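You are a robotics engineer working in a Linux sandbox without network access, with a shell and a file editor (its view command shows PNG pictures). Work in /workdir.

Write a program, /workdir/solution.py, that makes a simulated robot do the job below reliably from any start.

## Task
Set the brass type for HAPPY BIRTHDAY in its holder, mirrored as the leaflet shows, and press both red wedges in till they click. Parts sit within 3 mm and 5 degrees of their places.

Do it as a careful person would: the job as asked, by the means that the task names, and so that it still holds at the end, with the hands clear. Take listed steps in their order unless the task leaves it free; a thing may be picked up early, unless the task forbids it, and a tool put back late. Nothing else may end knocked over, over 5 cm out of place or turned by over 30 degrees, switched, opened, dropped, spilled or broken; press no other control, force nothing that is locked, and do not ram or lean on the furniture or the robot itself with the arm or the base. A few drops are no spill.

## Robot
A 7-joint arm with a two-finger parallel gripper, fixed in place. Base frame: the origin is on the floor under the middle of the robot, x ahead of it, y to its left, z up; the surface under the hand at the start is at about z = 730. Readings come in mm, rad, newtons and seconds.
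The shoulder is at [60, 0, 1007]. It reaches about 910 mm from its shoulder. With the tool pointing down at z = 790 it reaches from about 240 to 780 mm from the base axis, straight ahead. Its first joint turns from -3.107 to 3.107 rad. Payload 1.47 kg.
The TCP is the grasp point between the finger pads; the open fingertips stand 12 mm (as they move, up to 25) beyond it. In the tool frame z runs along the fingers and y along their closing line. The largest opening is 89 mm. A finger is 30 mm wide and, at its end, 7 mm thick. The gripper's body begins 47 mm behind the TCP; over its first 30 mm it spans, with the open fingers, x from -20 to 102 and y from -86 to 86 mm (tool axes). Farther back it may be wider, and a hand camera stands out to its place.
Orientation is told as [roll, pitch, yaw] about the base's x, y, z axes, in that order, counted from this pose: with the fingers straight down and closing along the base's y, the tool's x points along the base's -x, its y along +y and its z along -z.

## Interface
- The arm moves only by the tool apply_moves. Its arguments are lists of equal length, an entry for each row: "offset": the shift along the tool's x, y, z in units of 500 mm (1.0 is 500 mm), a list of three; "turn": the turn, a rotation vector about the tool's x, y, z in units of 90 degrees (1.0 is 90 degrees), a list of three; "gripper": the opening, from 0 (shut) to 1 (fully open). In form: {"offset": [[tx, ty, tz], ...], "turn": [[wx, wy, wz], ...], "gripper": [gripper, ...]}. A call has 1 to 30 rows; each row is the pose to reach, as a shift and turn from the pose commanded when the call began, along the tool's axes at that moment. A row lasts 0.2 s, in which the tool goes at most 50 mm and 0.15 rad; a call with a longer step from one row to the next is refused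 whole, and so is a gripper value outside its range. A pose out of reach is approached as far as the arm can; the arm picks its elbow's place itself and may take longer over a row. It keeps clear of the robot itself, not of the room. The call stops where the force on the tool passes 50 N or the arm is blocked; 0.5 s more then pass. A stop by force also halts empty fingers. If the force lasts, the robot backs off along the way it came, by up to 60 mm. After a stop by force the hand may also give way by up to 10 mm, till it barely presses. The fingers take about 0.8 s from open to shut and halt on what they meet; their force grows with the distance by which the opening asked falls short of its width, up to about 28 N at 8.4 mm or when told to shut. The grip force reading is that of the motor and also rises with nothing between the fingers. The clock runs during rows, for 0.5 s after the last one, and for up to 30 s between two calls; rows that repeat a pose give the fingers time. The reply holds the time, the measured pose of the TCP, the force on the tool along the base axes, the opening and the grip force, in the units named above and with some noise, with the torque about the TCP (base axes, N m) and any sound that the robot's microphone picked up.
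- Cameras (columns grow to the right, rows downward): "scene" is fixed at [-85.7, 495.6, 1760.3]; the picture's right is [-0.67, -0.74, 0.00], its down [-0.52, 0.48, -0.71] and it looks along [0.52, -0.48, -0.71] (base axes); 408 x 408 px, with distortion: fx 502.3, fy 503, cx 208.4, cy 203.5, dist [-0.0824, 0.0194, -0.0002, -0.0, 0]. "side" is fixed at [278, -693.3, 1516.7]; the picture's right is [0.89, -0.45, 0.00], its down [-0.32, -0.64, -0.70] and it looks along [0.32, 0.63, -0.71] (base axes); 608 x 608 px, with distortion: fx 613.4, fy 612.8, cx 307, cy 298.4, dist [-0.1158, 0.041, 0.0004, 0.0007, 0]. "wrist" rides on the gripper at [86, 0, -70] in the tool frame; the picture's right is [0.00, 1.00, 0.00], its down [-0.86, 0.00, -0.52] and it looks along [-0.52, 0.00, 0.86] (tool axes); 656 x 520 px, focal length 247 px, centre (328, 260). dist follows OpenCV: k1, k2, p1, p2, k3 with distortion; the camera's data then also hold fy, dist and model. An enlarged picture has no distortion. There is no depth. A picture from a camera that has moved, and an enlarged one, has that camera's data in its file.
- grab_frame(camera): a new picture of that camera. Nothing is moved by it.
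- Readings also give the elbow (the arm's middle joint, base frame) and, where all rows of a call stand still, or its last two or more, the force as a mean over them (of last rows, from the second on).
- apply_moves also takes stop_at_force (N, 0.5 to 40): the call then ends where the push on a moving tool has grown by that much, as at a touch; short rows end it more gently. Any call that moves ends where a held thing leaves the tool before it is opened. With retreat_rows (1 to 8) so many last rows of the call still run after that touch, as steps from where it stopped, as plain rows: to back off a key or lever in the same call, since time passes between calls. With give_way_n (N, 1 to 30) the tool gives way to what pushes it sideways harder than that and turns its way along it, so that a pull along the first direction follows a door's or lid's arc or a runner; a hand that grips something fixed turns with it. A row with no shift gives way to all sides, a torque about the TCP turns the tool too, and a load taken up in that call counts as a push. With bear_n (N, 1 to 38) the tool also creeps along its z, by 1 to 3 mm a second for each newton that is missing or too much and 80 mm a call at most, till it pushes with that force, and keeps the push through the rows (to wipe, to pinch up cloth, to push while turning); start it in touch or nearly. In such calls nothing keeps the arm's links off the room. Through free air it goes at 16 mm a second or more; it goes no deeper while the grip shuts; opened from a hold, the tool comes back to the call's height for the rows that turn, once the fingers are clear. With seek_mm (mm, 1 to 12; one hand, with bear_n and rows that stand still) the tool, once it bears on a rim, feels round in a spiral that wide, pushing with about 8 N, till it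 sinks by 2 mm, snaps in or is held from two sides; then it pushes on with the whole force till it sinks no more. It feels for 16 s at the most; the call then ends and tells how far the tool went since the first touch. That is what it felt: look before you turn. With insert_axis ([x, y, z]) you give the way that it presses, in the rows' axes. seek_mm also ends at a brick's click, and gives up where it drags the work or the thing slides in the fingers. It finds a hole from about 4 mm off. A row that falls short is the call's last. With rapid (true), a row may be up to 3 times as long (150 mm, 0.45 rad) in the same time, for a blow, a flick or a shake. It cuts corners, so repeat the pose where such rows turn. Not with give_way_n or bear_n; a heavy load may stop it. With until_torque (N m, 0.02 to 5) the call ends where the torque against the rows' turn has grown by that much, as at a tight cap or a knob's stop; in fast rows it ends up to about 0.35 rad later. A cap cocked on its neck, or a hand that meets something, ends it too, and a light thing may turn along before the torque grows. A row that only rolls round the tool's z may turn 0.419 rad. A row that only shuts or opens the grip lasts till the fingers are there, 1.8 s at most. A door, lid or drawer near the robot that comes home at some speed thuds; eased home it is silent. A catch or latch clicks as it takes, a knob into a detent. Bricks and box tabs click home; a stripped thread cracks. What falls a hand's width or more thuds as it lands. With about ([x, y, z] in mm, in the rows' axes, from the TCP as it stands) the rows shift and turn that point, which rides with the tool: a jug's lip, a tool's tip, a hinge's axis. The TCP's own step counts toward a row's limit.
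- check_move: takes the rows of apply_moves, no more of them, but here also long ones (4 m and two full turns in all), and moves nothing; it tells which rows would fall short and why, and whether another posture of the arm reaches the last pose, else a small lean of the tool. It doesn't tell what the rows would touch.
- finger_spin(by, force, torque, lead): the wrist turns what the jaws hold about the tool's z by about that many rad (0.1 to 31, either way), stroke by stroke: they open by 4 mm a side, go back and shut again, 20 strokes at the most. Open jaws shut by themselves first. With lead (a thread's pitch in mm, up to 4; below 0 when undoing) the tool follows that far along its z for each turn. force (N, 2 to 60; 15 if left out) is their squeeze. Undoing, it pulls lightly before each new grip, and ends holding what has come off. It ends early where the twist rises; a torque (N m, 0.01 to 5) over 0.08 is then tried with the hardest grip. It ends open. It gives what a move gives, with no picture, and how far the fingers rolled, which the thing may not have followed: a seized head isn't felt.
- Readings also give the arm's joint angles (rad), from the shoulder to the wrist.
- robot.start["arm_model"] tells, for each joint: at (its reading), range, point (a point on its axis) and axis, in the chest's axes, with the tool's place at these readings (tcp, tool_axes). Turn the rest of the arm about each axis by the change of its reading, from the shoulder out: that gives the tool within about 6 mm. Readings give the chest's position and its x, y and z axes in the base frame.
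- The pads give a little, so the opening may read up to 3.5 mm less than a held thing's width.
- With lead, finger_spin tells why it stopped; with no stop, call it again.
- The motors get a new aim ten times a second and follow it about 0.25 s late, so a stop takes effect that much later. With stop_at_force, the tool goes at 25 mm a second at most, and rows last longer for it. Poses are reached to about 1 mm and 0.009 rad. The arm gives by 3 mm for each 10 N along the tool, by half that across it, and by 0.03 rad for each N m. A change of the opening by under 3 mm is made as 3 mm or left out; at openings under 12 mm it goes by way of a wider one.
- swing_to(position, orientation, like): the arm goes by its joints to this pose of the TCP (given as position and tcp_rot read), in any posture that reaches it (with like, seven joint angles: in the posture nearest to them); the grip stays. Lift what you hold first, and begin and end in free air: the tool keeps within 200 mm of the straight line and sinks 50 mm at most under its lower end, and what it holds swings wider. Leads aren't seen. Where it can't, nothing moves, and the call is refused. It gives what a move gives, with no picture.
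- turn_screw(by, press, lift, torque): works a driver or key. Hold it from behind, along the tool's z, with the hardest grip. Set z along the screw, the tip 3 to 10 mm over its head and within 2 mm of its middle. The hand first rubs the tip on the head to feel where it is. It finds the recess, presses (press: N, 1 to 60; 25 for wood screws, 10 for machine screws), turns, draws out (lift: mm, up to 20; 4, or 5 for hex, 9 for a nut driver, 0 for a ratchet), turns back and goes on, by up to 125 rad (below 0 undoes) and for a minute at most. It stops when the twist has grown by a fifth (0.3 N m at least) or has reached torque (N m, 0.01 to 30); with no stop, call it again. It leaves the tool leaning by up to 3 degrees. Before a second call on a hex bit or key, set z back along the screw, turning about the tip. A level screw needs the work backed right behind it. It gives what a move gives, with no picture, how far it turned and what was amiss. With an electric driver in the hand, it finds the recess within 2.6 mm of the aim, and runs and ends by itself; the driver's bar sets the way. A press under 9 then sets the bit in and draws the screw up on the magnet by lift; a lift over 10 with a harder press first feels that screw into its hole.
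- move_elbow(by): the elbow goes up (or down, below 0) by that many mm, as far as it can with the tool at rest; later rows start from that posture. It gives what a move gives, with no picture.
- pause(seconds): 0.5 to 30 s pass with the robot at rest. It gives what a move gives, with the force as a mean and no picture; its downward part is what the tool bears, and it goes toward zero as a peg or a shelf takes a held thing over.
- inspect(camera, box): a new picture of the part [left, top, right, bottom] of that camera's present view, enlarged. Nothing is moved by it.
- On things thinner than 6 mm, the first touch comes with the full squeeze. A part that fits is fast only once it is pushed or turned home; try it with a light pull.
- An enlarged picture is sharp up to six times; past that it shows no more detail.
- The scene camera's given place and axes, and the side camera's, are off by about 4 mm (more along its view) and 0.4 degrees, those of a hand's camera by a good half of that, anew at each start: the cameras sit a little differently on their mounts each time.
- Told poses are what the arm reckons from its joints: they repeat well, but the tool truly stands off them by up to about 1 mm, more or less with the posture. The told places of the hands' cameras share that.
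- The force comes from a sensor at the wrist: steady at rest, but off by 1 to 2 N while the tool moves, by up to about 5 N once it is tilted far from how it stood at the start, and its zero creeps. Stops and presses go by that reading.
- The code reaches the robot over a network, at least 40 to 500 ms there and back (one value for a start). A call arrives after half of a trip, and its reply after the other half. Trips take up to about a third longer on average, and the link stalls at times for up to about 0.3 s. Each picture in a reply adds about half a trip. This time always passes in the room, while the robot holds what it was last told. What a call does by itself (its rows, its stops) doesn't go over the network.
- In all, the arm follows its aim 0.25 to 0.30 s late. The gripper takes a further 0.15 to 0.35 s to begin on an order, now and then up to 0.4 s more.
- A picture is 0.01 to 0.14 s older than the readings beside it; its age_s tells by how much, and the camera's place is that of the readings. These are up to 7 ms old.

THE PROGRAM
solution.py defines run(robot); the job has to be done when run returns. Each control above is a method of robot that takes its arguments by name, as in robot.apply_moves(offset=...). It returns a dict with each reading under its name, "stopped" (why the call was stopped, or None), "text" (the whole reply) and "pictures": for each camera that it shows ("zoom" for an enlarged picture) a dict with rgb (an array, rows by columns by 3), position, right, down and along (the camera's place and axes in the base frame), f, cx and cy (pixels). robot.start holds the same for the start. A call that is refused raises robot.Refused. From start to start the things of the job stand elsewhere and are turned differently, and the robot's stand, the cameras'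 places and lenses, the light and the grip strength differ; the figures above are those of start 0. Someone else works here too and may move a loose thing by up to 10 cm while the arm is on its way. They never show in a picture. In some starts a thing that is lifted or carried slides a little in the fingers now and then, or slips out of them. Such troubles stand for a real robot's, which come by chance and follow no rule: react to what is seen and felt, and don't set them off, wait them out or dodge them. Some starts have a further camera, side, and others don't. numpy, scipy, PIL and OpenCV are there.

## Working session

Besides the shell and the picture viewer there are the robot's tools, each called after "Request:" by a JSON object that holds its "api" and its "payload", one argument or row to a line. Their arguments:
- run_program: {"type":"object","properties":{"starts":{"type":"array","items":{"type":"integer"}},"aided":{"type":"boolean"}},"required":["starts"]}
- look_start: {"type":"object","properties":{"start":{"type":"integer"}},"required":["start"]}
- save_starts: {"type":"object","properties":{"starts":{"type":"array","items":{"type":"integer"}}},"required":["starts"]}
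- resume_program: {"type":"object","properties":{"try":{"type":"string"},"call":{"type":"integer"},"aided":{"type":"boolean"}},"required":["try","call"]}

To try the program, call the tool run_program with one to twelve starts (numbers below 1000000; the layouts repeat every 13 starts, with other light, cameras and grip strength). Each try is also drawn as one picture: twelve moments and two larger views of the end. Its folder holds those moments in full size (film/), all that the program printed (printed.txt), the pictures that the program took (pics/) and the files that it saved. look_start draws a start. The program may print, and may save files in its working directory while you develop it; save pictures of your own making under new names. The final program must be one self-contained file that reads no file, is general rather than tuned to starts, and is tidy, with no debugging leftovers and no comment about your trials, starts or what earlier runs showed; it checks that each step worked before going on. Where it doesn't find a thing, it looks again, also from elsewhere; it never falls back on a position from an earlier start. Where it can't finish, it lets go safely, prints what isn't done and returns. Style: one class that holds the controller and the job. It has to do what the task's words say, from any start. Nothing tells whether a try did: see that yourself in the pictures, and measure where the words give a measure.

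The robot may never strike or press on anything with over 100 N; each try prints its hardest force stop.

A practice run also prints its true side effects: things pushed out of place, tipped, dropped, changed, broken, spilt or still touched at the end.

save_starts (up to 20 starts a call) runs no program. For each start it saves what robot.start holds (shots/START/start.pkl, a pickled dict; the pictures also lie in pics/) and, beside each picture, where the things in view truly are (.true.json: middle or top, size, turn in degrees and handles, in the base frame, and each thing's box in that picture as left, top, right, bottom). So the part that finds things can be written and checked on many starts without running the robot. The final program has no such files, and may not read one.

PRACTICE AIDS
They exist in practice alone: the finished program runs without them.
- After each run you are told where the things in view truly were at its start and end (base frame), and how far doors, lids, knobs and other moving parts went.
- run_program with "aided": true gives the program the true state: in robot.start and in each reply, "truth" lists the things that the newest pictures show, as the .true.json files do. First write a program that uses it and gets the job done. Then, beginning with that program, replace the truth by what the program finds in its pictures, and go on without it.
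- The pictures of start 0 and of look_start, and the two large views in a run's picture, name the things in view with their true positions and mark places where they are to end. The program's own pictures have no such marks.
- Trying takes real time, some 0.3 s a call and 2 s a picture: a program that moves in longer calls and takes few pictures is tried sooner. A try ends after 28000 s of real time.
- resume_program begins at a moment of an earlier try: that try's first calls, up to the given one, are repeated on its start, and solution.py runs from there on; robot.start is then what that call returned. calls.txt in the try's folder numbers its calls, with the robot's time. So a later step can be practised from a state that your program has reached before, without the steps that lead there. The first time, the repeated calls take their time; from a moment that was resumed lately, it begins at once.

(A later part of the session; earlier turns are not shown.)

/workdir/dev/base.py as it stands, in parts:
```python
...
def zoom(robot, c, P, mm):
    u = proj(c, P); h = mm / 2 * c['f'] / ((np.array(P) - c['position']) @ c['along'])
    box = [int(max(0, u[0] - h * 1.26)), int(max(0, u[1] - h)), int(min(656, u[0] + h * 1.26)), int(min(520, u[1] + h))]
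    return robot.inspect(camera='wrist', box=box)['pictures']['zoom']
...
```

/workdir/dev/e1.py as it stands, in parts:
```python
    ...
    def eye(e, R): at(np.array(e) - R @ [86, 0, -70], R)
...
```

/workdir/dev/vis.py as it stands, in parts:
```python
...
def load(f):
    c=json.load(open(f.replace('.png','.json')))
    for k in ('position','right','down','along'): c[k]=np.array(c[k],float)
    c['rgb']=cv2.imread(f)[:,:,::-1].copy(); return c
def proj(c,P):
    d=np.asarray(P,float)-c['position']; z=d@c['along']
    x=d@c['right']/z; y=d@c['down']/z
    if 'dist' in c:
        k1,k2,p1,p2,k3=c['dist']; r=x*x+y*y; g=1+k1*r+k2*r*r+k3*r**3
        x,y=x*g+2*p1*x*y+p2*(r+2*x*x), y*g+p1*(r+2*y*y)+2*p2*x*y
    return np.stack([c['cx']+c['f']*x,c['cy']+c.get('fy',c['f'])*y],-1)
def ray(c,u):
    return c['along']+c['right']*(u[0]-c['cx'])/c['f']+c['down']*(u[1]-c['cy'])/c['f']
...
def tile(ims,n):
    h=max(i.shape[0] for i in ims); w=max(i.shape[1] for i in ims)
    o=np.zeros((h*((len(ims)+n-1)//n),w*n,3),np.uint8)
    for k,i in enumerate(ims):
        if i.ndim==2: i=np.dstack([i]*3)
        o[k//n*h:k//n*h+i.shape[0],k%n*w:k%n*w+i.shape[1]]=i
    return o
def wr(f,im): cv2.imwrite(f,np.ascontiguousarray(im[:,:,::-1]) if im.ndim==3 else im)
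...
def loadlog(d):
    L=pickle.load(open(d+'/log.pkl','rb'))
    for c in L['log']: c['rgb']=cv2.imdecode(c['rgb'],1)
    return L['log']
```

Request:
{"api": "run_program", "payload": {
  "starts": [41,50001,4,5,6,7,8,9,10,11,12]
}}

```text
start 41: the program ran to its end; ended at 56 s after 67 calls; force stops 0; side effects: none; picture: runs/015_start41/film.png
truly, at the start (base frame, mm): star type middle [705.0, -157.0, 751.0], turned -65.0 degrees; letter h type middle [637.0, 442.0, 751.0], turned -60.0 degrees; letter a type middle [520.0, 40.0, 741.0], turned 22.0 degrees; letter p type middle [644.0, 313.0, 751.0], turned -48.0 degrees; letter p type middle [745.0, 497.0, 739.0], turned -89.0 degrees; letter y type middle [550.0, 417.0, 751.0], turned -58.0 degrees; star type middle [559.0, -155.0, 751.0], turned 81.0 degrees; letter b type middle [723.0, 358.0, 751.0], turned 165.0 degrees; letter i type middle [706.0, -22.0, 751.0], turned -102.0 degrees; letter r type middle [549.0, 287.0, 751.0], turned -126.0 degrees; letter t type middle [784.0, 312.0, 751.0], turned 89.0 degrees; letter h type middle [788.0, 466.0, 751.0], turned -36.0 degrees; letter d type middle [562.0, 167.0, 751.0], turned 100.0 degrees; letter a type middle [772.0, -17.0, 751.0], turned 15.0 degrees; letter y type middle [647.0, -69.0, 751.0], turned 62.0 degrees; locking wedge middle [630.0, -13.0, 746.0], turned -87.0 degrees
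truly, at the end (base frame, mm): star type middle [705.0, -157.0, 751.0], turned -65.0 degrees; letter h type middle [637.0, 442.0, 751.0], turned -60.0 degrees; letter a type middle [520.0, 40.0, 741.0], turned 22.0 degrees; letter p type middle [644.0, 313.0, 751.0], turned -48.0 degrees; letter p type middle [745.0, 497.0, 739.0], turned -89.0 degrees; letter y type middle [550.0, 417.0, 751.0], turned -58.0 degrees; star type middle [559.0, -155.0, 751.0], turned 81.0 degrees; letter b type middle [723.0, 358.0, 751.0], turned 165.0 degrees; letter i type middle [706.0, -22.0, 751.0], turned -102.0 degrees; letter r type middle [549.0, 287.0, 751.0], turned -126.0 degrees; letter t type middle [784.0, 312.0, 751.0], turned 89.0 degrees; letter h type middle [788.0, 466.0, 751.0], turned -36.0 degrees; letter d type middle [562.0, 167.0, 751.0], turned 100.0 degrees; letter a type middle [772.0, -17.0, 751.0], turned 15.0 degrees; letter y type middle [647.0, -69.0, 751.0], turned 62.0 degrees; locking wedge middle [630.0, -13.0, 746.0], turned -87.0 degrees

start 50001: the program ran to its end; ended at 58 s after 67 calls; force stops 0; side effects: none; picture: runs/015_start50001/film.png
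truly, at the start (base frame, mm): star type middle [470.0, -44.0, 743.0], turned -106.0 degrees; letter h type middle [466.0, 76.0, 743.0], turned 94.0 degrees; letter a type middle [604.0, -215.0, 741.0], turned -33.0 degrees; letter p type middle [629.0, -72.0, 751.0], turned 105.0 degrees; letter p type middle [580.0, 402.0, 751.0], turned 156.0 degrees; letter y type middle [505.0, 334.0, 751.0], turned 165.0 degrees; star type middle [567.0, -110.0, 751.0], turned 180.0 degrees; letter b type middle [660.0, 278.0, 751.0], turned -173.0 degrees; letter i type middle [737.0, -9.0, 751.0], turned -149.0 degrees; letter r type middle [684.0, -105.0, 751.0], turned 36.0 degrees; letter t type middle [707.0, 346.0, 751.0], turned -50.0 degrees; letter h type middle [510.0, 170.0, 751.0], turned -97.0 degrees; letter d type middle [563.0, 451.0, 751.0], turned -96.0 degrees; letter a type middle [675.0, -19.0, 751.0], turned -125.0 degrees; letter y type middle [580.0, -49.0, 751.0], turned -51.0 degrees; locking wedge middle [742.0, 277.0, 746.0], turned -32.0 degrees
truly, at the end (base frame, mm): star type middle [470.0, -44.0, 743.0], turned -106.0 degrees; letter h type middle [466.0, 76.0, 743.0], turned 94.0 degrees; letter a type middle [604.0, -215.0, 741.0], turned -33.0 degrees; letter p type middle [629.0, -72.0, 751.0], turned 105.0 degrees; letter p type middle [580.0, 402.0, 751.0], turned 156.0 degrees; letter y type middle [505.0, 334.0, 751.0], turned 165.0 degrees; star type middle [567.0, -110.0, 751.0], turned 180.0 degrees; letter b type middle [660.0, 278.0, 751.0], turned -173.0 degrees; letter i type middle [737.0, -9.0, 751.0], turned -149.0 degrees; letter r type middle [684.0, -105.0, 751.0], turned 36.0 degrees; letter t type middle [707.0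, 346.0, 751.0], turned -50.0 degrees; letter h type middle [510.0, 170.0, 751.0], turned -97.0 degrees; letter d type middle [563.0, 451.0, 751.0], turned -96.0 degrees; letter a type middle [675.0, -19.0, 751.0], turned -125.0 degrees; letter y type middle [580.0, -49.0, 751.0], turned -51.0 degrees; locking wedge middle [742.0, 277.0, 746.0], turned -32.0 degrees

start 4: the program ran to its end; ended at 74 s after 67 calls; force stops 0; side effects: none; picture: runs/015_start4/film.png
truly, at the start (base frame, mm): star type middle [482.0, -119.0, 747.0], turned -49.0 degrees; letter h type middle [498.0, 174.0, 751.0], turned -164.0 degrees; letter a type middle [481.0, 1.0, 746.0], turned -53.0 degrees; letter p type middle [655.0, -148.0, 751.0], turned 80.0 degrees; letter p type middle [621.0, 257.0, 751.0], turned -86.0 degrees; letter y type middle [758.0, 287.0, 746.0], turned 114.0 degrees; star type middle [542.0, -249.0, 751.0], turned -89.0 degrees; letter b type middle [606.0, 130.0, 751.0], turned -124.0 degrees; letter i type middle [605.0, -173.0, 751.0], turned 162.0 degrees; letter r type middle [472.0, -242.0, 740.0], turned -148.0 degrees; letter t type middle [652.0, 134.0, 751.0], turned 74.0 degrees; letter h type middle [737.0, 232.0, 751.0], turned 74.0 degrees; letter d type middle [561.0, 307.0, 751.0], turned 113.0 degrees; letter a type middle [611.0, -133.0, 751.0], turned 180.0 degrees; letter y type middle [678.0, -222.0, 751.0], turned -146.0 degrees; locking wedge middle [700.0, 149.0, 746.0], turned 112.0 degrees
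truly, at the end (base frame, mm): star type middle [482.0, -119.0, 747.0], turned -49.0 degrees; letter h type middle [498.0, 174.0, 751.0], turned -164.0 degrees; letter a type middle [481.0, 1.0, 746.0], turned -53.0 degrees; letter p type middle [655.0, -148.0, 751.0], turned 80.0 degrees; letter p type middle [621.0, 257.0, 751.0], turned -86.0 degrees; letter y type middle [758.0, 287.0, 746.0], turned 114.0 degrees; star type middle [542.0, -249.0, 751.0], turned -89.0 degrees; letter b type middle [606.0, 130.0, 751.0], turned -124.0 degrees; letter i type middle [605.0, -173.0, 751.0], turned 162.0 degrees; letter r type middle [472.0, -242.0, 740.0], turned -148.0 degrees; letter t type middle [652.0, 134.0, 751.0], turned 74.0 degrees; letter h type middle [737.0, 232.0, 751.0], turned 74.0 degrees; letter d type middle [561.0, 307.0, 751.0], turned 113.0 degrees; letter a type middle [611.0, -133.0, 751.0], turned 180.0 degrees; letter y type middle [678.0, -222.0, 751.0], turned -146.0 degrees; locking wedge middle [700.0, 149.0, 746.0], turned 112.0 degrees

start 5: the program ran to its end; ended at 71 s after 67 calls; force stops 0; side effects: none; picture: runs/015_start5/film.png
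truly, at the start (base frame, mm): star type middle [501.0, -215.0, 751.0], turned -13.0 degrees; letter h type middle [512.0, 301.0, 751.0], turned -80.0 degrees; letter a type middle [571.0, -229.0, 751.0], turned -68.0 degrees; letter p type middle [637.0, -65.0, 751.0], turned 172.0 degrees; letter p type middle [566.0, 410.0, 751.0], turned -87.0 degrees; letter y type middle [469.0, 404.0, 743.0], turned 112.0 degrees; star type middle [516.0, -168.0, 751.0], turned -79.0 degrees; letter b type middle [743.0, 315.0, 751.0], turned 148.0 degrees; letter i type middle [708.0, -70.0, 751.0], turned 95.0 degrees; letter r type middle [768.0, -178.0, 743.0], turned -97.0 degrees; letter t type middle [665.0, 220.0, 751.0], turned -140.0 degrees; letter h type middle [724.0, 417.0, 751.0], turned 74.0 degrees; letter d type middle [646.0, 447.0, 740.0], turned -171.0 degrees; letter a type middle [585.0, -40.0, 751.0], turned 106.0 degrees; letter y type middle [568.0, -88.0, 751.0], turned 157.0 degrees; locking wedge middle [709.0, 252.0, 746.0], turned 86.0 degrees
truly, at the end (base frame, mm): star type middle [501.0, -215.0, 751.0], turned -13.0 degrees; letter h type middle [512.0, 301.0, 751.0], turned -80.0 degrees; letter a type middle [571.0, -229.0, 751.0], turned -68.0 degrees; letter p type middle [637.0, -65.0, 751.0], turned 172.0 degrees; letter p type middle [566.0, 410.0, 751.0], turned -87.0 degrees; letter y type middle [469.0, 404.0, 743.0], turned 112.0 degrees; star type middle [516.0, -168.0, 751.0], turned -79.0 degrees; letter b type middle [743.0, 315.0, 751.0], turned 148.0 degrees; letter i type middle [708.0, -70.0, 751.0], turned 95.0 degrees; letter r type middle [768.0, -178.0, 743.0], turned -97.0 degrees; letter t type middle [665.0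, 220.0, 751.0], turned -140.0 degrees; letter h type middle [724.0, 417.0, 751.0], turned 74.0 degrees; letter d type middle [646.0, 447.0, 740.0], turned -171.0 degrees; letter a type middle [585.0, -40.0, 751.0], turned 106.0 degrees; letter y type middle [568.0, -88.0, 751.0], turned 157.0 degrees; locking wedge middle [709.0, 252.0, 746.0], turned 86.0 degrees

start 6: the program ran to its end; ended at 52 s after 67 calls; force stops 0; side effects: none; picture: runs/015_start6/film.png
truly, at the start (base frame, mm): star type middle [626.0, -159.0, 751.0], turned 81.0 degrees; letter h type middle [463.0, 103.0, 740.0], turned 17.0 degrees; letter a type middle [554.0, -224.0, 751.0], turned 10.0 degrees; letter p type middle [586.0, -37.0, 751.0], turned 5.0 degrees; letter p type middle [710.0, 354.0, 751.0], turned -71.0 degrees; letter y type middle [668.0, 392.0, 751.0], turned 13.0 degrees; star type middle [567.0, -139.0, 751.0], turned -48.0 degrees; letter b type middle [700.0, 315.0, 751.0], turned -92.0 degrees; letter i type middle [655.0, -73.0, 751.0], turned -140.0 degrees; letter r type middle [488.0, -244.0, 742.0], turned -103.0 degrees; letter t type middle [578.0, 237.0, 751.0], turned 178.0 degrees; letter h type middle [578.0, 401.0, 751.0], turned 27.0 degrees; letter d type middle [504.0, 201.0, 751.0], turned 7.0 degrees; letter a type middle [762.0, 244.0, 741.0], turned -178.0 degrees; letter y type middle [764.0, -71.0, 740.0], turned 122.0 degrees; locking wedge middle [626.0, 273.0, 746.0], turned -13.0 degrees
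truly, at the end (base frame, mm): star type middle [626.0, -159.0, 751.0], turned 81.0 degrees; letter h type middle [463.0, 103.0, 740.0], turned 17.0 degrees; letter a type middle [554.0, -224.0, 751.0], turned 10.0 degrees; letter p type middle [586.0, -37.0, 751.0], turned 5.0 degrees; letter p type middle [710.0, 354.0, 751.0], turned -71.0 degrees; letter y type middle [668.0, 392.0, 751.0], turned 13.0 degrees; star type middle [567.0, -139.0, 751.0], turned -48.0 degrees; letter b type middle [700.0, 315.0, 751.0], turned -92.0 degrees; letter i type middle [655.0, -73.0, 751.0], turned -140.0 degrees; letter r type middle [488.0, -244.0, 742.0], turned -103.0 degrees; letter t type middle [578.0, 237.0, 751.0], turned 178.0 degrees; letter h type middle [578.0, 401.0, 751.0], turned 27.0 degrees; letter d type middle [504.0, 201.0, 751.0], turned 7.0 degrees; letter a type middle [762.0, 244.0, 741.0], turned -178.0 degrees; letter y type middle [764.0, -71.0, 740.0], turned 122.0 degrees; locking wedge middle [626.0, 273.0, 746.0], turned -13.0 degrees

start 7: the program ran to its end; ended at 68 s after 67 calls; force stops 0; side effects: none; picture: runs/015_start7/film.png
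truly, at the start (base frame, mm): star type middle [602.0, -273.0, 751.0], turned -165.0 degrees; letter h type middle [474.0, 97.0, 740.0], turned -102.0 degrees; letter a type middle [480.0, -225.0, 746.0], turned -80.0 degrees; letter p type middle [731.0, -174.0, 751.0], turned 178.0 degrees; letter p type middle [484.0, 199.0, 747.0], turned -62.0 degrees; letter y type middle [609.0, 388.0, 746.0], turned 178.0 degrees; star type middle [507.0, -316.0, 743.0], turned 178.0 degrees; letter b type middle [705.0, 253.0, 751.0], turned -148.0 degrees; letter i type middle [581.0, -109.0, 751.0], turned -179.0 degrees; letter r type middle [529.0, -166.0, 751.0], turned -100.0 degrees; letter t type middle [664.0, 263.0, 751.0], turned 23.0 degrees; letter h type middle [534.0, 225.0, 751.0], turned 21.0 degrees; letter d type middle [650.0, 360.0, 751.0], turned -111.0 degrees; letter a type middle [671.0, -170.0, 751.0], turned 100.0 degrees; letter y type middle [718.0, -99.0, 751.0], turned -141.0 degrees; locking wedge middle [657.0, -83.0, 746.0], turned 4.0 degrees
truly, at the end (base frame, mm): star type middle [602.0, -273.0, 751.0], turned -165.0 degrees; letter h type middle [474.0, 97.0, 740.0], turned -102.0 degrees; letter a type middle [480.0, -225.0, 746.0], turned -80.0 degrees; letter p type middle [731.0, -174.0, 751.0], turned 178.0 degrees; letter p type middle [484.0, 199.0, 747.0], turned -62.0 degrees; letter y type middle [609.0, 388.0, 746.0], turned 178.0 degrees; star type middle [507.0, -316.0, 743.0], turned 178.0 degrees; letter b type middle [705.0, 253.0, 751.0], turned -148.0 degrees; letter i type middle [581.0, -109.0, 751.0], turned -179.0 degrees; letter r type middle [529.0, -166.0, 751.0], turned -100.0 degrees; letter t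 type middle [664.0, 263.0, 751.0], turned 23.0 degrees; letter h type middle [534.0, 225.0, 751.0], turned 21.0 degrees; letter d type middle [650.0, 360.0, 751.0], turned -111.0 degrees; letter a type middle [671.0, -170.0, 751.0], turned 100.0 degrees; letter y type middle [718.0, -99.0, 751.0], turned -141.0 degrees; locking wedge middle [657.0, -83.0, 746.0], turned 4.0 degrees

start 8: the program ran to its end; ended at 44 s after 67 calls; force stops 0; side effects: none; picture: runs/015_start8/film.png
truly, at the start (base frame, mm): star type middle [532.0, 148.0, 746.0], turned -86.0 degrees; letter h type middle [560.0, 285.0, 751.0], turned -20.0 degrees; letter a type middle [670.0, -166.0, 751.0], turned -67.0 degrees; letter p type middle [665.0, -36.0, 751.0], turned 79.0 degrees; letter p type middle [556.0, 194.0, 751.0], turned 144.0 degrees; letter y type middle [582.0, 392.0, 751.0], turned -19.0 degrees; star type middle [530.0, 85.0, 746.0], turned -59.0 degrees; letter b type middle [746.0, 326.0, 751.0], turned 3.0 degrees; letter i type middle [783.0, -60.0, 751.0], turned 119.0 degrees; letter r type middle [532.0, -144.0, 746.0], turned -135.0 degrees; letter t type middle [638.0, 306.0, 751.0], turned 13.0 degrees; letter h type middle [592.0, 474.0, 751.0], turned 35.0 degrees; letter d type middle [677.0, 482.0, 748.0], turned 147.0 degrees; letter a type middle [702.0, 22.0, 751.0], turned 9.0 degrees; letter y type middle [617.0, -23.0, 751.0], turned 178.0 degrees; locking wedge middle [652.0, 7.0, 746.0], turned 16.0 degrees
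truly, at the end (base frame, mm): star type middle [532.0, 148.0, 746.0], turned -86.0 degrees; letter h type middle [560.0, 285.0, 751.0], turned -20.0 degrees; letter a type middle [670.0, -166.0, 751.0], turned -67.0 degrees; letter p type middle [665.0, -36.0, 751.0], turned 79.0 degrees; letter p type middle [556.0, 194.0, 751.0], turned 144.0 degrees; letter y type middle [582.0, 392.0, 751.0], turned -19.0 degrees; star type middle [530.0, 85.0, 746.0], turned -59.0 degrees; letter b type middle [746.0, 326.0, 751.0], turned 3.0 degrees; letter i type middle [783.0, -60.0, 751.0], turned 119.0 degrees; letter r type middle [532.0, -144.0, 746.0], turned -135.0 degrees; letter t type middle [638.0, 306.0, 751.0], turned 13.0 degrees; letter h type middle [592.0, 474.0, 751.0], turned 35.0 degrees; letter d type middle [677.0, 482.0, 748.0], turned 147.0 degrees; letter a type middle [702.0, 22.0, 751.0], turned 9.0 degrees; letter y type middle [617.0, -23.0, 751.0], turned 178.0 degrees; locking wedge middle [652.0, 7.0, 746.0], turned 16.0 degrees

start 9: the program ran to its end; ended at 59 s after 67 calls; force stops 0; side effects: none; picture: runs/015_start9/film.png
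truly, at the start (base frame, mm): star type middle [718.0, -208.0, 751.0], turned 46.0 degrees; letter h type middle [628.0, 327.0, 751.0], turned 171.0 degrees; letter a type middle [561.0, -268.0, 751.0], turned -41.0 degrees; letter p type middle [678.0, -90.0, 751.0], turned 25.0 degrees; letter p type middle [498.0, 124.0, 751.0], turned 48.0 degrees; letter y type middle [620.0, 371.0, 751.0], turned -1.0 degrees; star type middle [510.0, -201.0, 751.0], turned 50.0 degrees; letter b type middle [569.0, 206.0, 751.0], turned 178.0 degrees; letter i type middle [660.0, -166.0, 751.0], turned -25.0 degrees; letter r type middle [510.0, -98.0, 751.0], turned 11.0 degrees; letter t type middle [732.0, 213.0, 751.0], turned -26.0 degrees; letter h type middle [509.0, 58.0, 751.0], turned -57.0 degrees; letter d type middle [739.0, 271.0, 751.0], turned -173.0 degrees; letter a type middle [713.0, -136.0, 751.0], turned -146.0 degrees; letter y type middle [585.0, -142.0, 751.0], turned 0.0 degrees; locking wedge middle [657.0, 160.0, 746.0], turned -93.0 degrees
truly, at the end (base frame, mm): star type middle [718.0, -208.0, 751.0], turned 46.0 degrees; letter h type middle [628.0, 327.0, 751.0], turned 171.0 degrees; letter a type middle [561.0, -268.0, 751.0], turned -41.0 degrees; letter p type middle [678.0, -90.0, 751.0], turned 25.0 degrees; letter p type middle [498.0, 124.0, 751.0], turned 48.0 degrees; letter y type middle [620.0, 371.0, 751.0], turned -1.0 degrees; star type middle [510.0, -201.0, 751.0], turned 50.0 degrees; letter b type middle [569.0, 206.0, 751.0], turned 178.0 degrees; letter i type middle [660.0, -166.0, 751.0], turned -25.0 degrees; letter r type middle [510.0, -98.0, 751.0], turned 11.0 degrees; letter t type middle [732.0, 213.0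, 751.0], turned -26.0 degrees; letter h type middle [509.0, 58.0, 751.0], turned -57.0 degrees; letter d type middle [739.0, 271.0, 751.0], turned -173.0 degrees; letter a type middle [713.0, -136.0, 751.0], turned -146.0 degrees; letter y type middle [585.0, -142.0, 751.0], turned 0.0 degrees; locking wedge middle [657.0, 160.0, 746.0], turned -93.0 degrees

start 10: the program ran to its end; ended at 47 s after 67 calls; force stops 0; side effects: none; picture: runs/015_start10/film.png
truly, at the start (base frame, mm): star type middle [499.0, -149.0, 751.0], turned 104.0 degrees; letter h type middle [534.0, 367.0, 751.0], turned -125.0 degrees; letter a type middle [589.0, -224.0, 751.0], turned 132.0 degrees; letter p type middle [635.0, -30.0, 751.0], turned -110.0 degrees; letter p type middle [508.0, 175.0, 751.0], turned -63.0 degrees; letter y type middle [732.0, 450.0, 743.0], turned 168.0 degrees; star type middle [695.0, -145.0, 751.0], turned 88.0 degrees; letter b type middle [700.0, 315.0, 751.0], turned -92.0 degrees; letter i type middle [693.0, -29.0, 751.0], turned 89.0 degrees; letter r type middle [519.0, -66.0, 751.0], turned -6.0 degrees; letter t type middle [690.0, 269.0, 751.0], turned 107.0 degrees; letter h type middle [639.0, 456.0, 740.0], turned 70.0 degrees; letter d type middle [670.0, 453.0, 740.0], turned -85.0 degrees; letter a type middle [716.0, -82.0, 751.0], turned 117.0 degrees; letter y type middle [620.0, -125.0, 751.0], turned 5.0 degrees; locking wedge middle [613.0, 273.0, 746.0], turned 31.0 degrees
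truly, at the end (base frame, mm): star type middle [499.0, -149.0, 751.0], turned 104.0 degrees; letter h type middle [534.0, 367.0, 751.0], turned -125.0 degrees; letter a type middle [589.0, -224.0, 751.0], turned 132.0 degrees; letter p type middle [635.0, -30.0, 751.0], turned -110.0 degrees; letter p type middle [508.0, 175.0, 751.0], turned -63.0 degrees; letter y type middle [732.0, 450.0, 743.0], turned 168.0 degrees; star type middle [695.0, -145.0, 751.0], turned 88.0 degrees; letter b type middle [700.0, 315.0, 751.0], turned -92.0 degrees; letter i type middle [693.0, -29.0, 751.0], turned 89.0 degrees; letter r type middle [519.0, -66.0, 751.0], turned -6.0 degrees; letter t type middle [690.0, 269.0, 751.0], turned 107.0 degrees; letter h type middle [639.0, 456.0, 740.0], turned 70.0 degrees; letter d type middle [670.0, 453.0, 740.0], turned -85.0 degrees; letter a type middle [716.0, -82.0, 751.0], turned 117.0 degrees; letter y type middle [620.0, -125.0, 751.0], turned 5.0 degrees; locking wedge middle [613.0, 273.0, 746.0], turned 31.0 degrees

start 11: the program ran to its end; ended at 54 s after 67 calls; force stops 0; side effects: none; picture: runs/015_start11/film.png
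truly, at the start (base frame, mm): star type middle [483.0, -36.0, 747.0], turned 42.0 degrees; letter h type middle [480.0, 32.0, 745.0], turned 87.0 degrees; letter a type middle [473.0, -196.0, 741.0], turned 157.0 degrees; letter p type middle [707.0, -191.0, 751.0], turned 96.0 degrees; letter p type middle [511.0, 172.0, 751.0], turned 104.0 degrees; letter y type middle [693.0, 323.0, 751.0], turned 5.0 degrees; star type middle [686.0, -350.0, 746.0], turned 60.0 degrees; letter b type middle [738.0, 192.0, 751.0], turned -179.0 degrees; letter i type middle [624.0, -152.0, 751.0], turned 99.0 degrees; letter r type middle [607.0, -321.0, 751.0], turned 22.0 degrees; letter t type middle [759.0, 108.0, 739.0], turned 0.0 degrees; letter h type middle [502.0, 319.0, 751.0], turned -138.0 degrees; letter d type middle [772.0, 289.0, 743.0], turned 92.0 degrees; letter a type middle [666.0, -161.0, 751.0], turned 96.0 degrees; letter y type middle [620.0, -225.0, 751.0], turned 5.0 degrees; locking wedge middle [688.0, 185.0, 746.0], turned -67.0 degrees
truly, at the end (base frame, mm): star type middle [483.0, -36.0, 747.0], turned 42.0 degrees; letter h type middle [480.0, 32.0, 745.0], turned 87.0 degrees; letter a type middle [473.0, -196.0, 741.0], turned 157.0 degrees; letter p type middle [707.0, -191.0, 751.0], turned 96.0 degrees; letter p type middle [511.0, 172.0, 751.0], turned 104.0 degrees; letter y type middle [693.0, 323.0, 751.0], turned 5.0 degrees; star type middle [686.0, -350.0, 746.0], turned 60.0 degrees; letter b type middle [738.0, 192.0, 751.0], turned -179.0 degrees; letter i type middle [624.0, -152.0, 751.0], turned 99.0 degrees; letter r type middle [607.0, -321.0, 751.0], turned 22.0 degrees; letter t type middle [759.0, 108.0, 739.0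], turned 0.0 degrees; letter h type middle [502.0, 319.0, 751.0], turned -138.0 degrees; letter d type middle [772.0, 289.0, 743.0], turned 92.0 degrees; letter a type middle [666.0, -161.0, 751.0], turned 96.0 degrees; letter y type middle [620.0, -225.0, 751.0], turned 5.0 degrees; locking wedge middle [688.0, 185.0, 746.0], turned -67.0 degrees

start 12: the program ran to its end; ended at 47 s after 67 calls; force stops 0; side effects: none; picture: runs/015_start12/film.png
truly, at the start (base frame, mm): star type middle [766.0, -255.0, 743.0], turned -97.0 degrees; letter h type middle [498.0, 253.0, 751.0], turned 126.0 degrees; letter a type middle [566.0, -270.0, 751.0], turned -116.0 degrees; letter p type middle [624.0, -77.0, 751.0], turned 95.0 degrees; letter p type middle [584.0, 386.0, 747.0], turned 28.0 degrees; letter y type middle [511.0, 151.0, 751.0], turned -147.0 degrees; star type middle [512.0, -91.0, 751.0], turned -23.0 degrees; letter b type middle [655.0, 223.0, 751.0], turned 94.0 degrees; letter i type middle [757.0, -133.0, 736.0], turned 180.0 degrees; letter r type middle [476.0, -227.0, 740.0], turned 47.0 degrees; letter t type middle [736.0, 170.0, 751.0], turned -147.0 degrees; letter h type middle [531.0, 361.0, 751.0], turned -1.0 degrees; letter d type middle [715.0, 331.0, 751.0], turned -117.0 degrees; letter a type middle [610.0, 205.0, 751.0], turned 40.0 degrees; letter y type middle [620.0, -175.0, 751.0], turned 5.0 degrees; locking wedge middle [755.0, -78.0, 737.0], turned 2.0 degrees
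truly, at the end (base frame, mm): star type middle [766.0, -255.0, 743.0], turned -97.0 degrees; letter h type middle [498.0, 253.0, 751.0], turned 126.0 degrees; letter a type middle [566.0, -270.0, 751.0], turned -116.0 degrees; letter p type middle [624.0, -77.0, 751.0], turned 95.0 degrees; letter p type middle [584.0, 386.0, 747.0], turned 28.0 degrees; letter y type middle [511.0, 151.0, 751.0], turned -147.0 degrees; star type middle [512.0, -91.0, 751.0], turned -23.0 degrees; letter b type middle [655.0, 223.0, 751.0], turned 94.0 degrees; letter i type middle [757.0, -133.0, 736.0], turned 180.0 degrees; letter r type middle [476.0, -227.0, 740.0], turned 47.0 degrees; letter t type middle [736.0, 170.0, 751.0], turned -147.0 degrees; letter h type middle [531.0, 361.0, 751.0], turned -1.0 degrees; letter d type middle [715.0, 331.0, 751.0], turned -117.0 degrees; letter a type middle [610.0, 205.0, 751.0], turned 40.0 degrees; letter y type middle [620.0, -175.0, 751.0], turned 5.0 degrees; locking wedge middle [755.0, -78.0, 737.0], turned 2.0 degrees
```

```bash
cd /workdir; mkdir -p data; ln -sfn ../runs/013_start0 data/0; ln -sfn ../runs/014_start1 data/1; ln -sfn ../runs/015_start41 data/2; ln -sfn ../runs/015_start50001 data/3; for i in 4 5 6 7 8 9 10 11 12; do ln -sfn ../runs/015_start$i data/$i; done; ls -la data/*/log.pkl
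cat > /tmp/a.py <<'E'
import sys; sys.path.insert(0,'dev')
from vis import *
ims=[]
for k in range(13):
    L=loadlog(f'data/{k}')
    ims.append([c for c in L if c['tag']=='holder'][0]['rgb'])
wr('/tmp/o.png',tile([cv2.resize(i,None,fx=.62,fy=.62,interpolation=cv2.INTER_AREA) for i in ims[:12]],4))
E
python /tmp/a.py; cat tr.py; ls runs/007_start0/pics
```

```text
-rw-r--r-- 1 agent agent 25351008 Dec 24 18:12 data/0/log.pkl
-rw-r--r-- 1 agent agent 21694434 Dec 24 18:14 data/1/log.pkl
-rw-r--r-- 1 agent agent 17820543 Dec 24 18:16 data/10/log.pkl
-rw-r--r-- 1 agent agent 26606881 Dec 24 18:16 data/11/log.pkl
-rw-r--r-- 1 agent agent 18235571 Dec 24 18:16 data/12/log.pkl
-rw-r--r-- 1 agent agent 24802586 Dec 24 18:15 data/2/log.pkl
-rw-r--r-- 1 agent agent 24611688 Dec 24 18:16 data/3/log.pkl
-rw-r--r-- 1 agent agent 24841710 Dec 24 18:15 data/4/log.pkl
-rw-r--r-- 1 agent agent 23021935 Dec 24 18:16 data/5/log.pkl
-rw-r--r-- 1 agent agent 21995243 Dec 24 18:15 data/6/log.pkl
-rw-r--r-- 1 agent agent 18380451 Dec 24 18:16 data/7/log.pkl
-rw-r--r-- 1 agent agent 20753122 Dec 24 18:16 data/8/log.pkl
-rw-r--r-- 1 agent agent 21066706 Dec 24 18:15 data/9/log.pkl
import json,sys,pickle,glob
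for s in map(int,sys.argv[1:]):
    d=pickle.load(open(f'shots/{s}/start.pkl','rb'))
    print('==',s,d['position'],d['tcp_rot'],list(d['pictures']),d['chest position'])
    seen={}
    for f in glob.glob(f'shots/{s}/pics/*.true.json'):
        j=json.load(open(f))
        for t in j['things']:
            seen[(t['name'],tuple(t['centre']))]=t
        for k in j:
            if k not in('things','time_s'): print(k,j[k])
    for k in sorted(seen):
        t=seen[k]; print('  ',{a:b for a,b in t.items() if a!='box'}.values())
000_scene.json
000_scene.png
000_side.json
000_side.png
000_wrist.json
000_wrist.png
003_wrist.json
003_wrist.png
004_zoom.json
004_zoom.png
005_zoom.json
005_zoom.png
006_zoom.json
006_zoom.png
009_wrist.json
009_wrist.png
010_zoom.json
010_zoom.png
011_zoom.json
011_zoom.png
012_zoom.json
012_zoom.png
014_wrist.json
014_wrist.png
015_zoom.json
015_zoom.png
016_zoom.json
016_zoom.png
017_zoom.json
017_zoom.png
020_wrist.json
020_wrist.png
021_zoom.json
021_zoom.png
022_zoom.json
022_zoom.png
023_zoom.json
023_zoom.png
024_zoom.json
024_zoom.png
027_wrist.json
027_wrist.png
```

View /tmp/o.png

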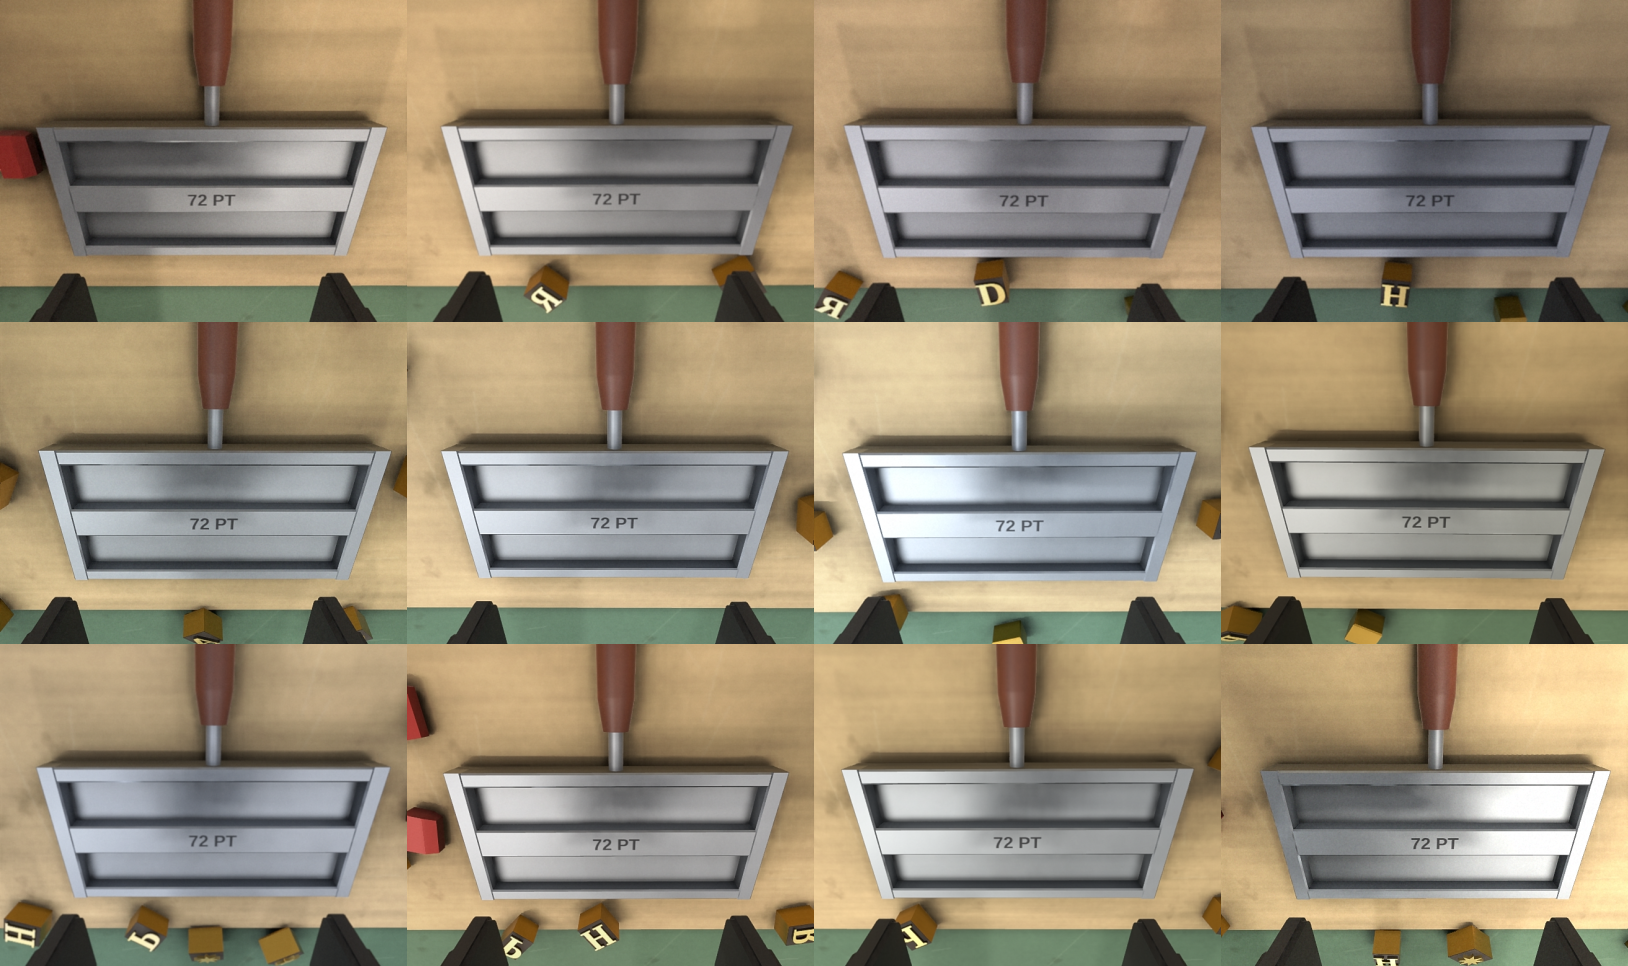

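```bash
cd /workdir; cat > /tmp/a.py <<'E'
import sys; sys.path.insert(0,'dev')
from vis import *
L=loadlog(f'data/7')
H=[c for c in L if c['tag']=='holder']
for c in H: print(c['position'],c['f'],c['cx'],c['cy'],c['along'])
wr('/tmp/o.png',tile([c['rgb'] for c in H]+[[c for c in L if c['tag']=='holder0'][1]['rgb']],2))
E
python /tmp/a.py
```

```text
[663.4  47.2 915.3] 459.9 328.0 360.6 [-0.5175  0.002  -0.8556]
[598.6 -18.2 915.1] 415.3 323.8 410.6 [ 2.000e-04  5.176e-01 -8.556e-01]
[597.4 113.4 915.4] 416.7 330.5 411.9 [ 0.0052 -0.5191 -0.8547]
```

View /tmp/o.png

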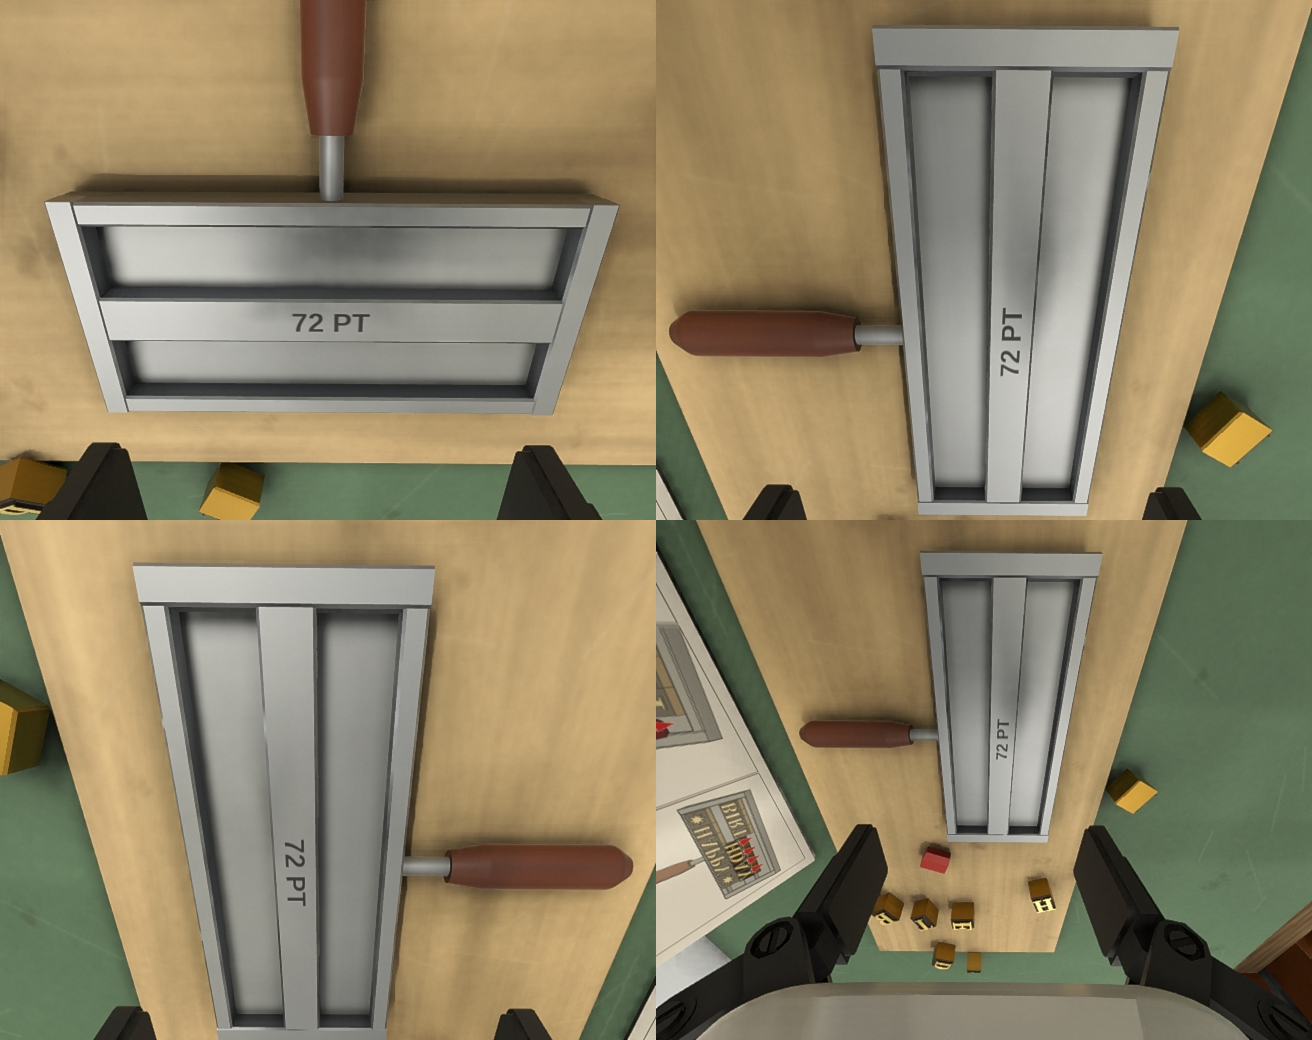

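```bash
cd /workdir; cat > /tmp/a.py <<'E'
import sys; sys.path.insert(0,'dev')
from vis import *
np.set_printoptions(precision=1,suppress=True)
L=loadlog(f'data/7')
H=[c for c in L if c['tag']=='holder']
def tri(obs):
    A=np.zeros((3,3));b=np.zeros(3)
    for k,u in obs:
        c=H[k]; r=ray(c,np.array(u)+.5); r/=np.linalg.norm(r); M=np.eye(3)-np.outer(r,r); A+=M;b+=M@c['position']
    P=np.linalg.solve(A,b); return P,[proj(H[k],P)-.5-u for k,u in obs]
print('+x +y',tri([(0,(46,202)),(1,(263,515)),(2,(435,46))]))
print('+x -y',tri([(0,(619,205)),(1,(217,27))]))
print('-x +y',tri([(0,(108,412)),(1,(432,515)),(2,(133,44))]))
print('-x -y',tri([(0,(553,414)),(1,(523,28))]))
# ortho rectification at several heights
out=[]
for k in range(3):
    X,Y=np.meshgrid(np.arange(660,540,-.2),np.arange(160,-60,-.2),indexing='ij')
    u=proj(H[k],np.stack([X,Y,X*0+756],-1)).astype(np.float32)-.5
    out.append(cv2.remap(H[k]['rgb'],u[...,0],u[...,1],cv2.INTER_CUBIC))
wr('/tmp/o.png',tile(out,1))
E
python /tmp/a.py
```

```text
+x +y (array([629.3, 141.3, 757.4]), [array([-0.4,  0.1]), array([ 1.6, -0.4]), array([2.9, 0.1])])
+x -y (array([628.7, -49.8, 757.7]), [array([ 1.8, -1.1]), array([1.6, 1.9])])
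-x +y (array([541.4, 141.8, 757.2]), [array([1.3, 0.2]), array([0.2, 0.4]), array([ 0.8, -1.5])])
-x -y (array([541.8, -49.7, 758.1]), [array([ 1.1, -0.9]), array([1.2, 1.9])])
```

```bash
cd /workdir; cat > /tmp/a.py <<'E'
import sys; sys.path.insert(0,'dev')
from vis import *
fs=sorted(glob.glob('runs/007_start0/pics/*zoom.png'))
print(fs)
wr('/tmp/o.png',tile([cv2.resize(load(f)['rgb'],None,fx=.6,fy=.6,interpolation=cv2.INTER_AREA) for f in fs],4))
E
python /tmp/a.py
```

```text
['runs/007_start0/pics/004_zoom.png', 'runs/007_start0/pics/005_zoom.png', 'runs/007_start0/pics/006_zoom.png', 'runs/007_start0/pics/010_zoom.png', 'runs/007_start0/pics/011_zoom.png', 'runs/007_start0/pics/012_zoom.png', 'runs/007_start0/pics/015_zoom.png', 'runs/007_start0/pics/016_zoom.png', 'runs/007_start0/pics/017_zoom.png', 'runs/007_start0/pics/021_zoom.png', 'runs/007_start0/pics/022_zoom.png', 'runs/007_start0/pics/023_zoom.png', 'runs/007_start0/pics/024_zoom.png']
```

View /tmp/o.png

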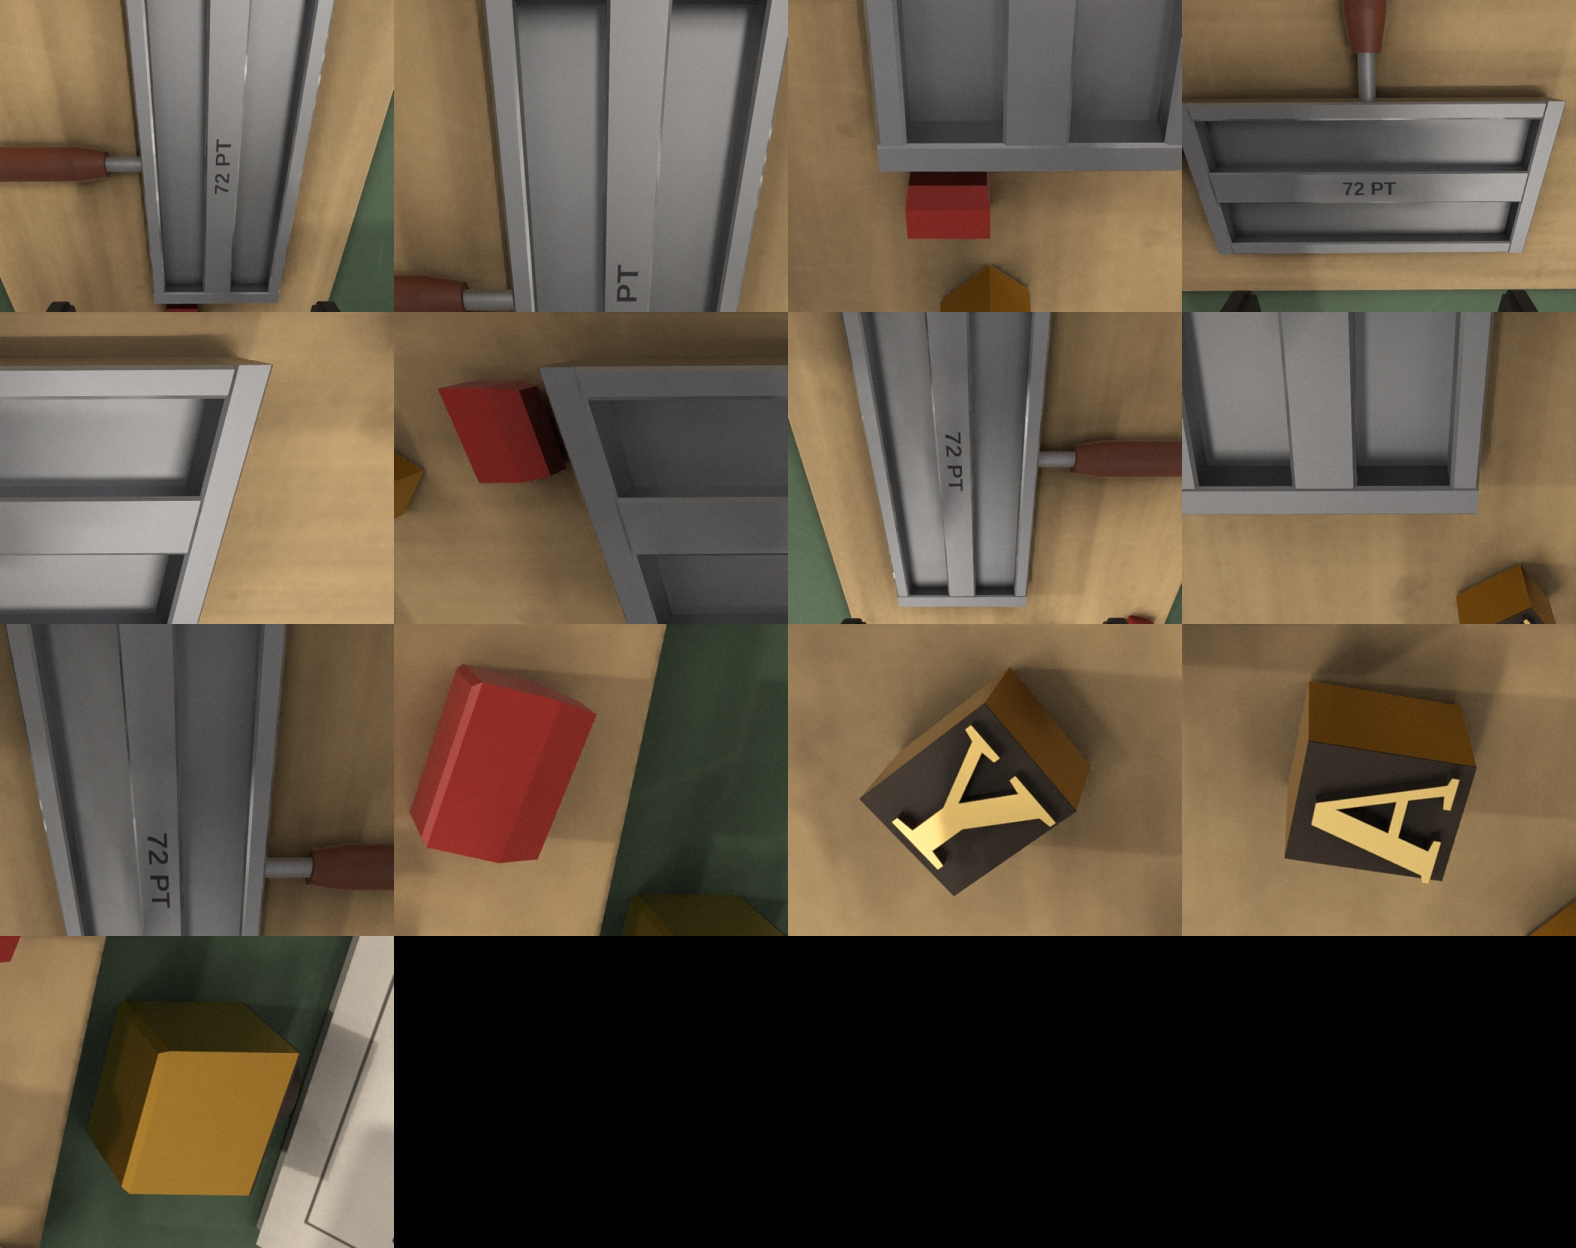

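```bash
cd /workdir; cat > /tmp/a.py <<'E'
import sys; sys.path.insert(0,'dev')
from vis import *
ims=[]
for k in (0,6,12):
    L=loadlog(f'data/{k}')
    F=[c for c in L if c['tag']=='finger']
    print([c['reading']['width'] for c in F])
    ims+=[(255*(c['rgb']/255.)**.7).astype(np.uint8) for c in F]
wr('/tmp/o.png',tile([cv2.resize(i,None,fx=.8,fy=.8,interpolation=cv2.INTER_AREA) for i in ims],3))
E
python /tmp/a.py
```

```text
[35.7, 88.9, 88.9]
[36.5, 88.4, 88.4]
[36.0, 88.9, 88.9]
```

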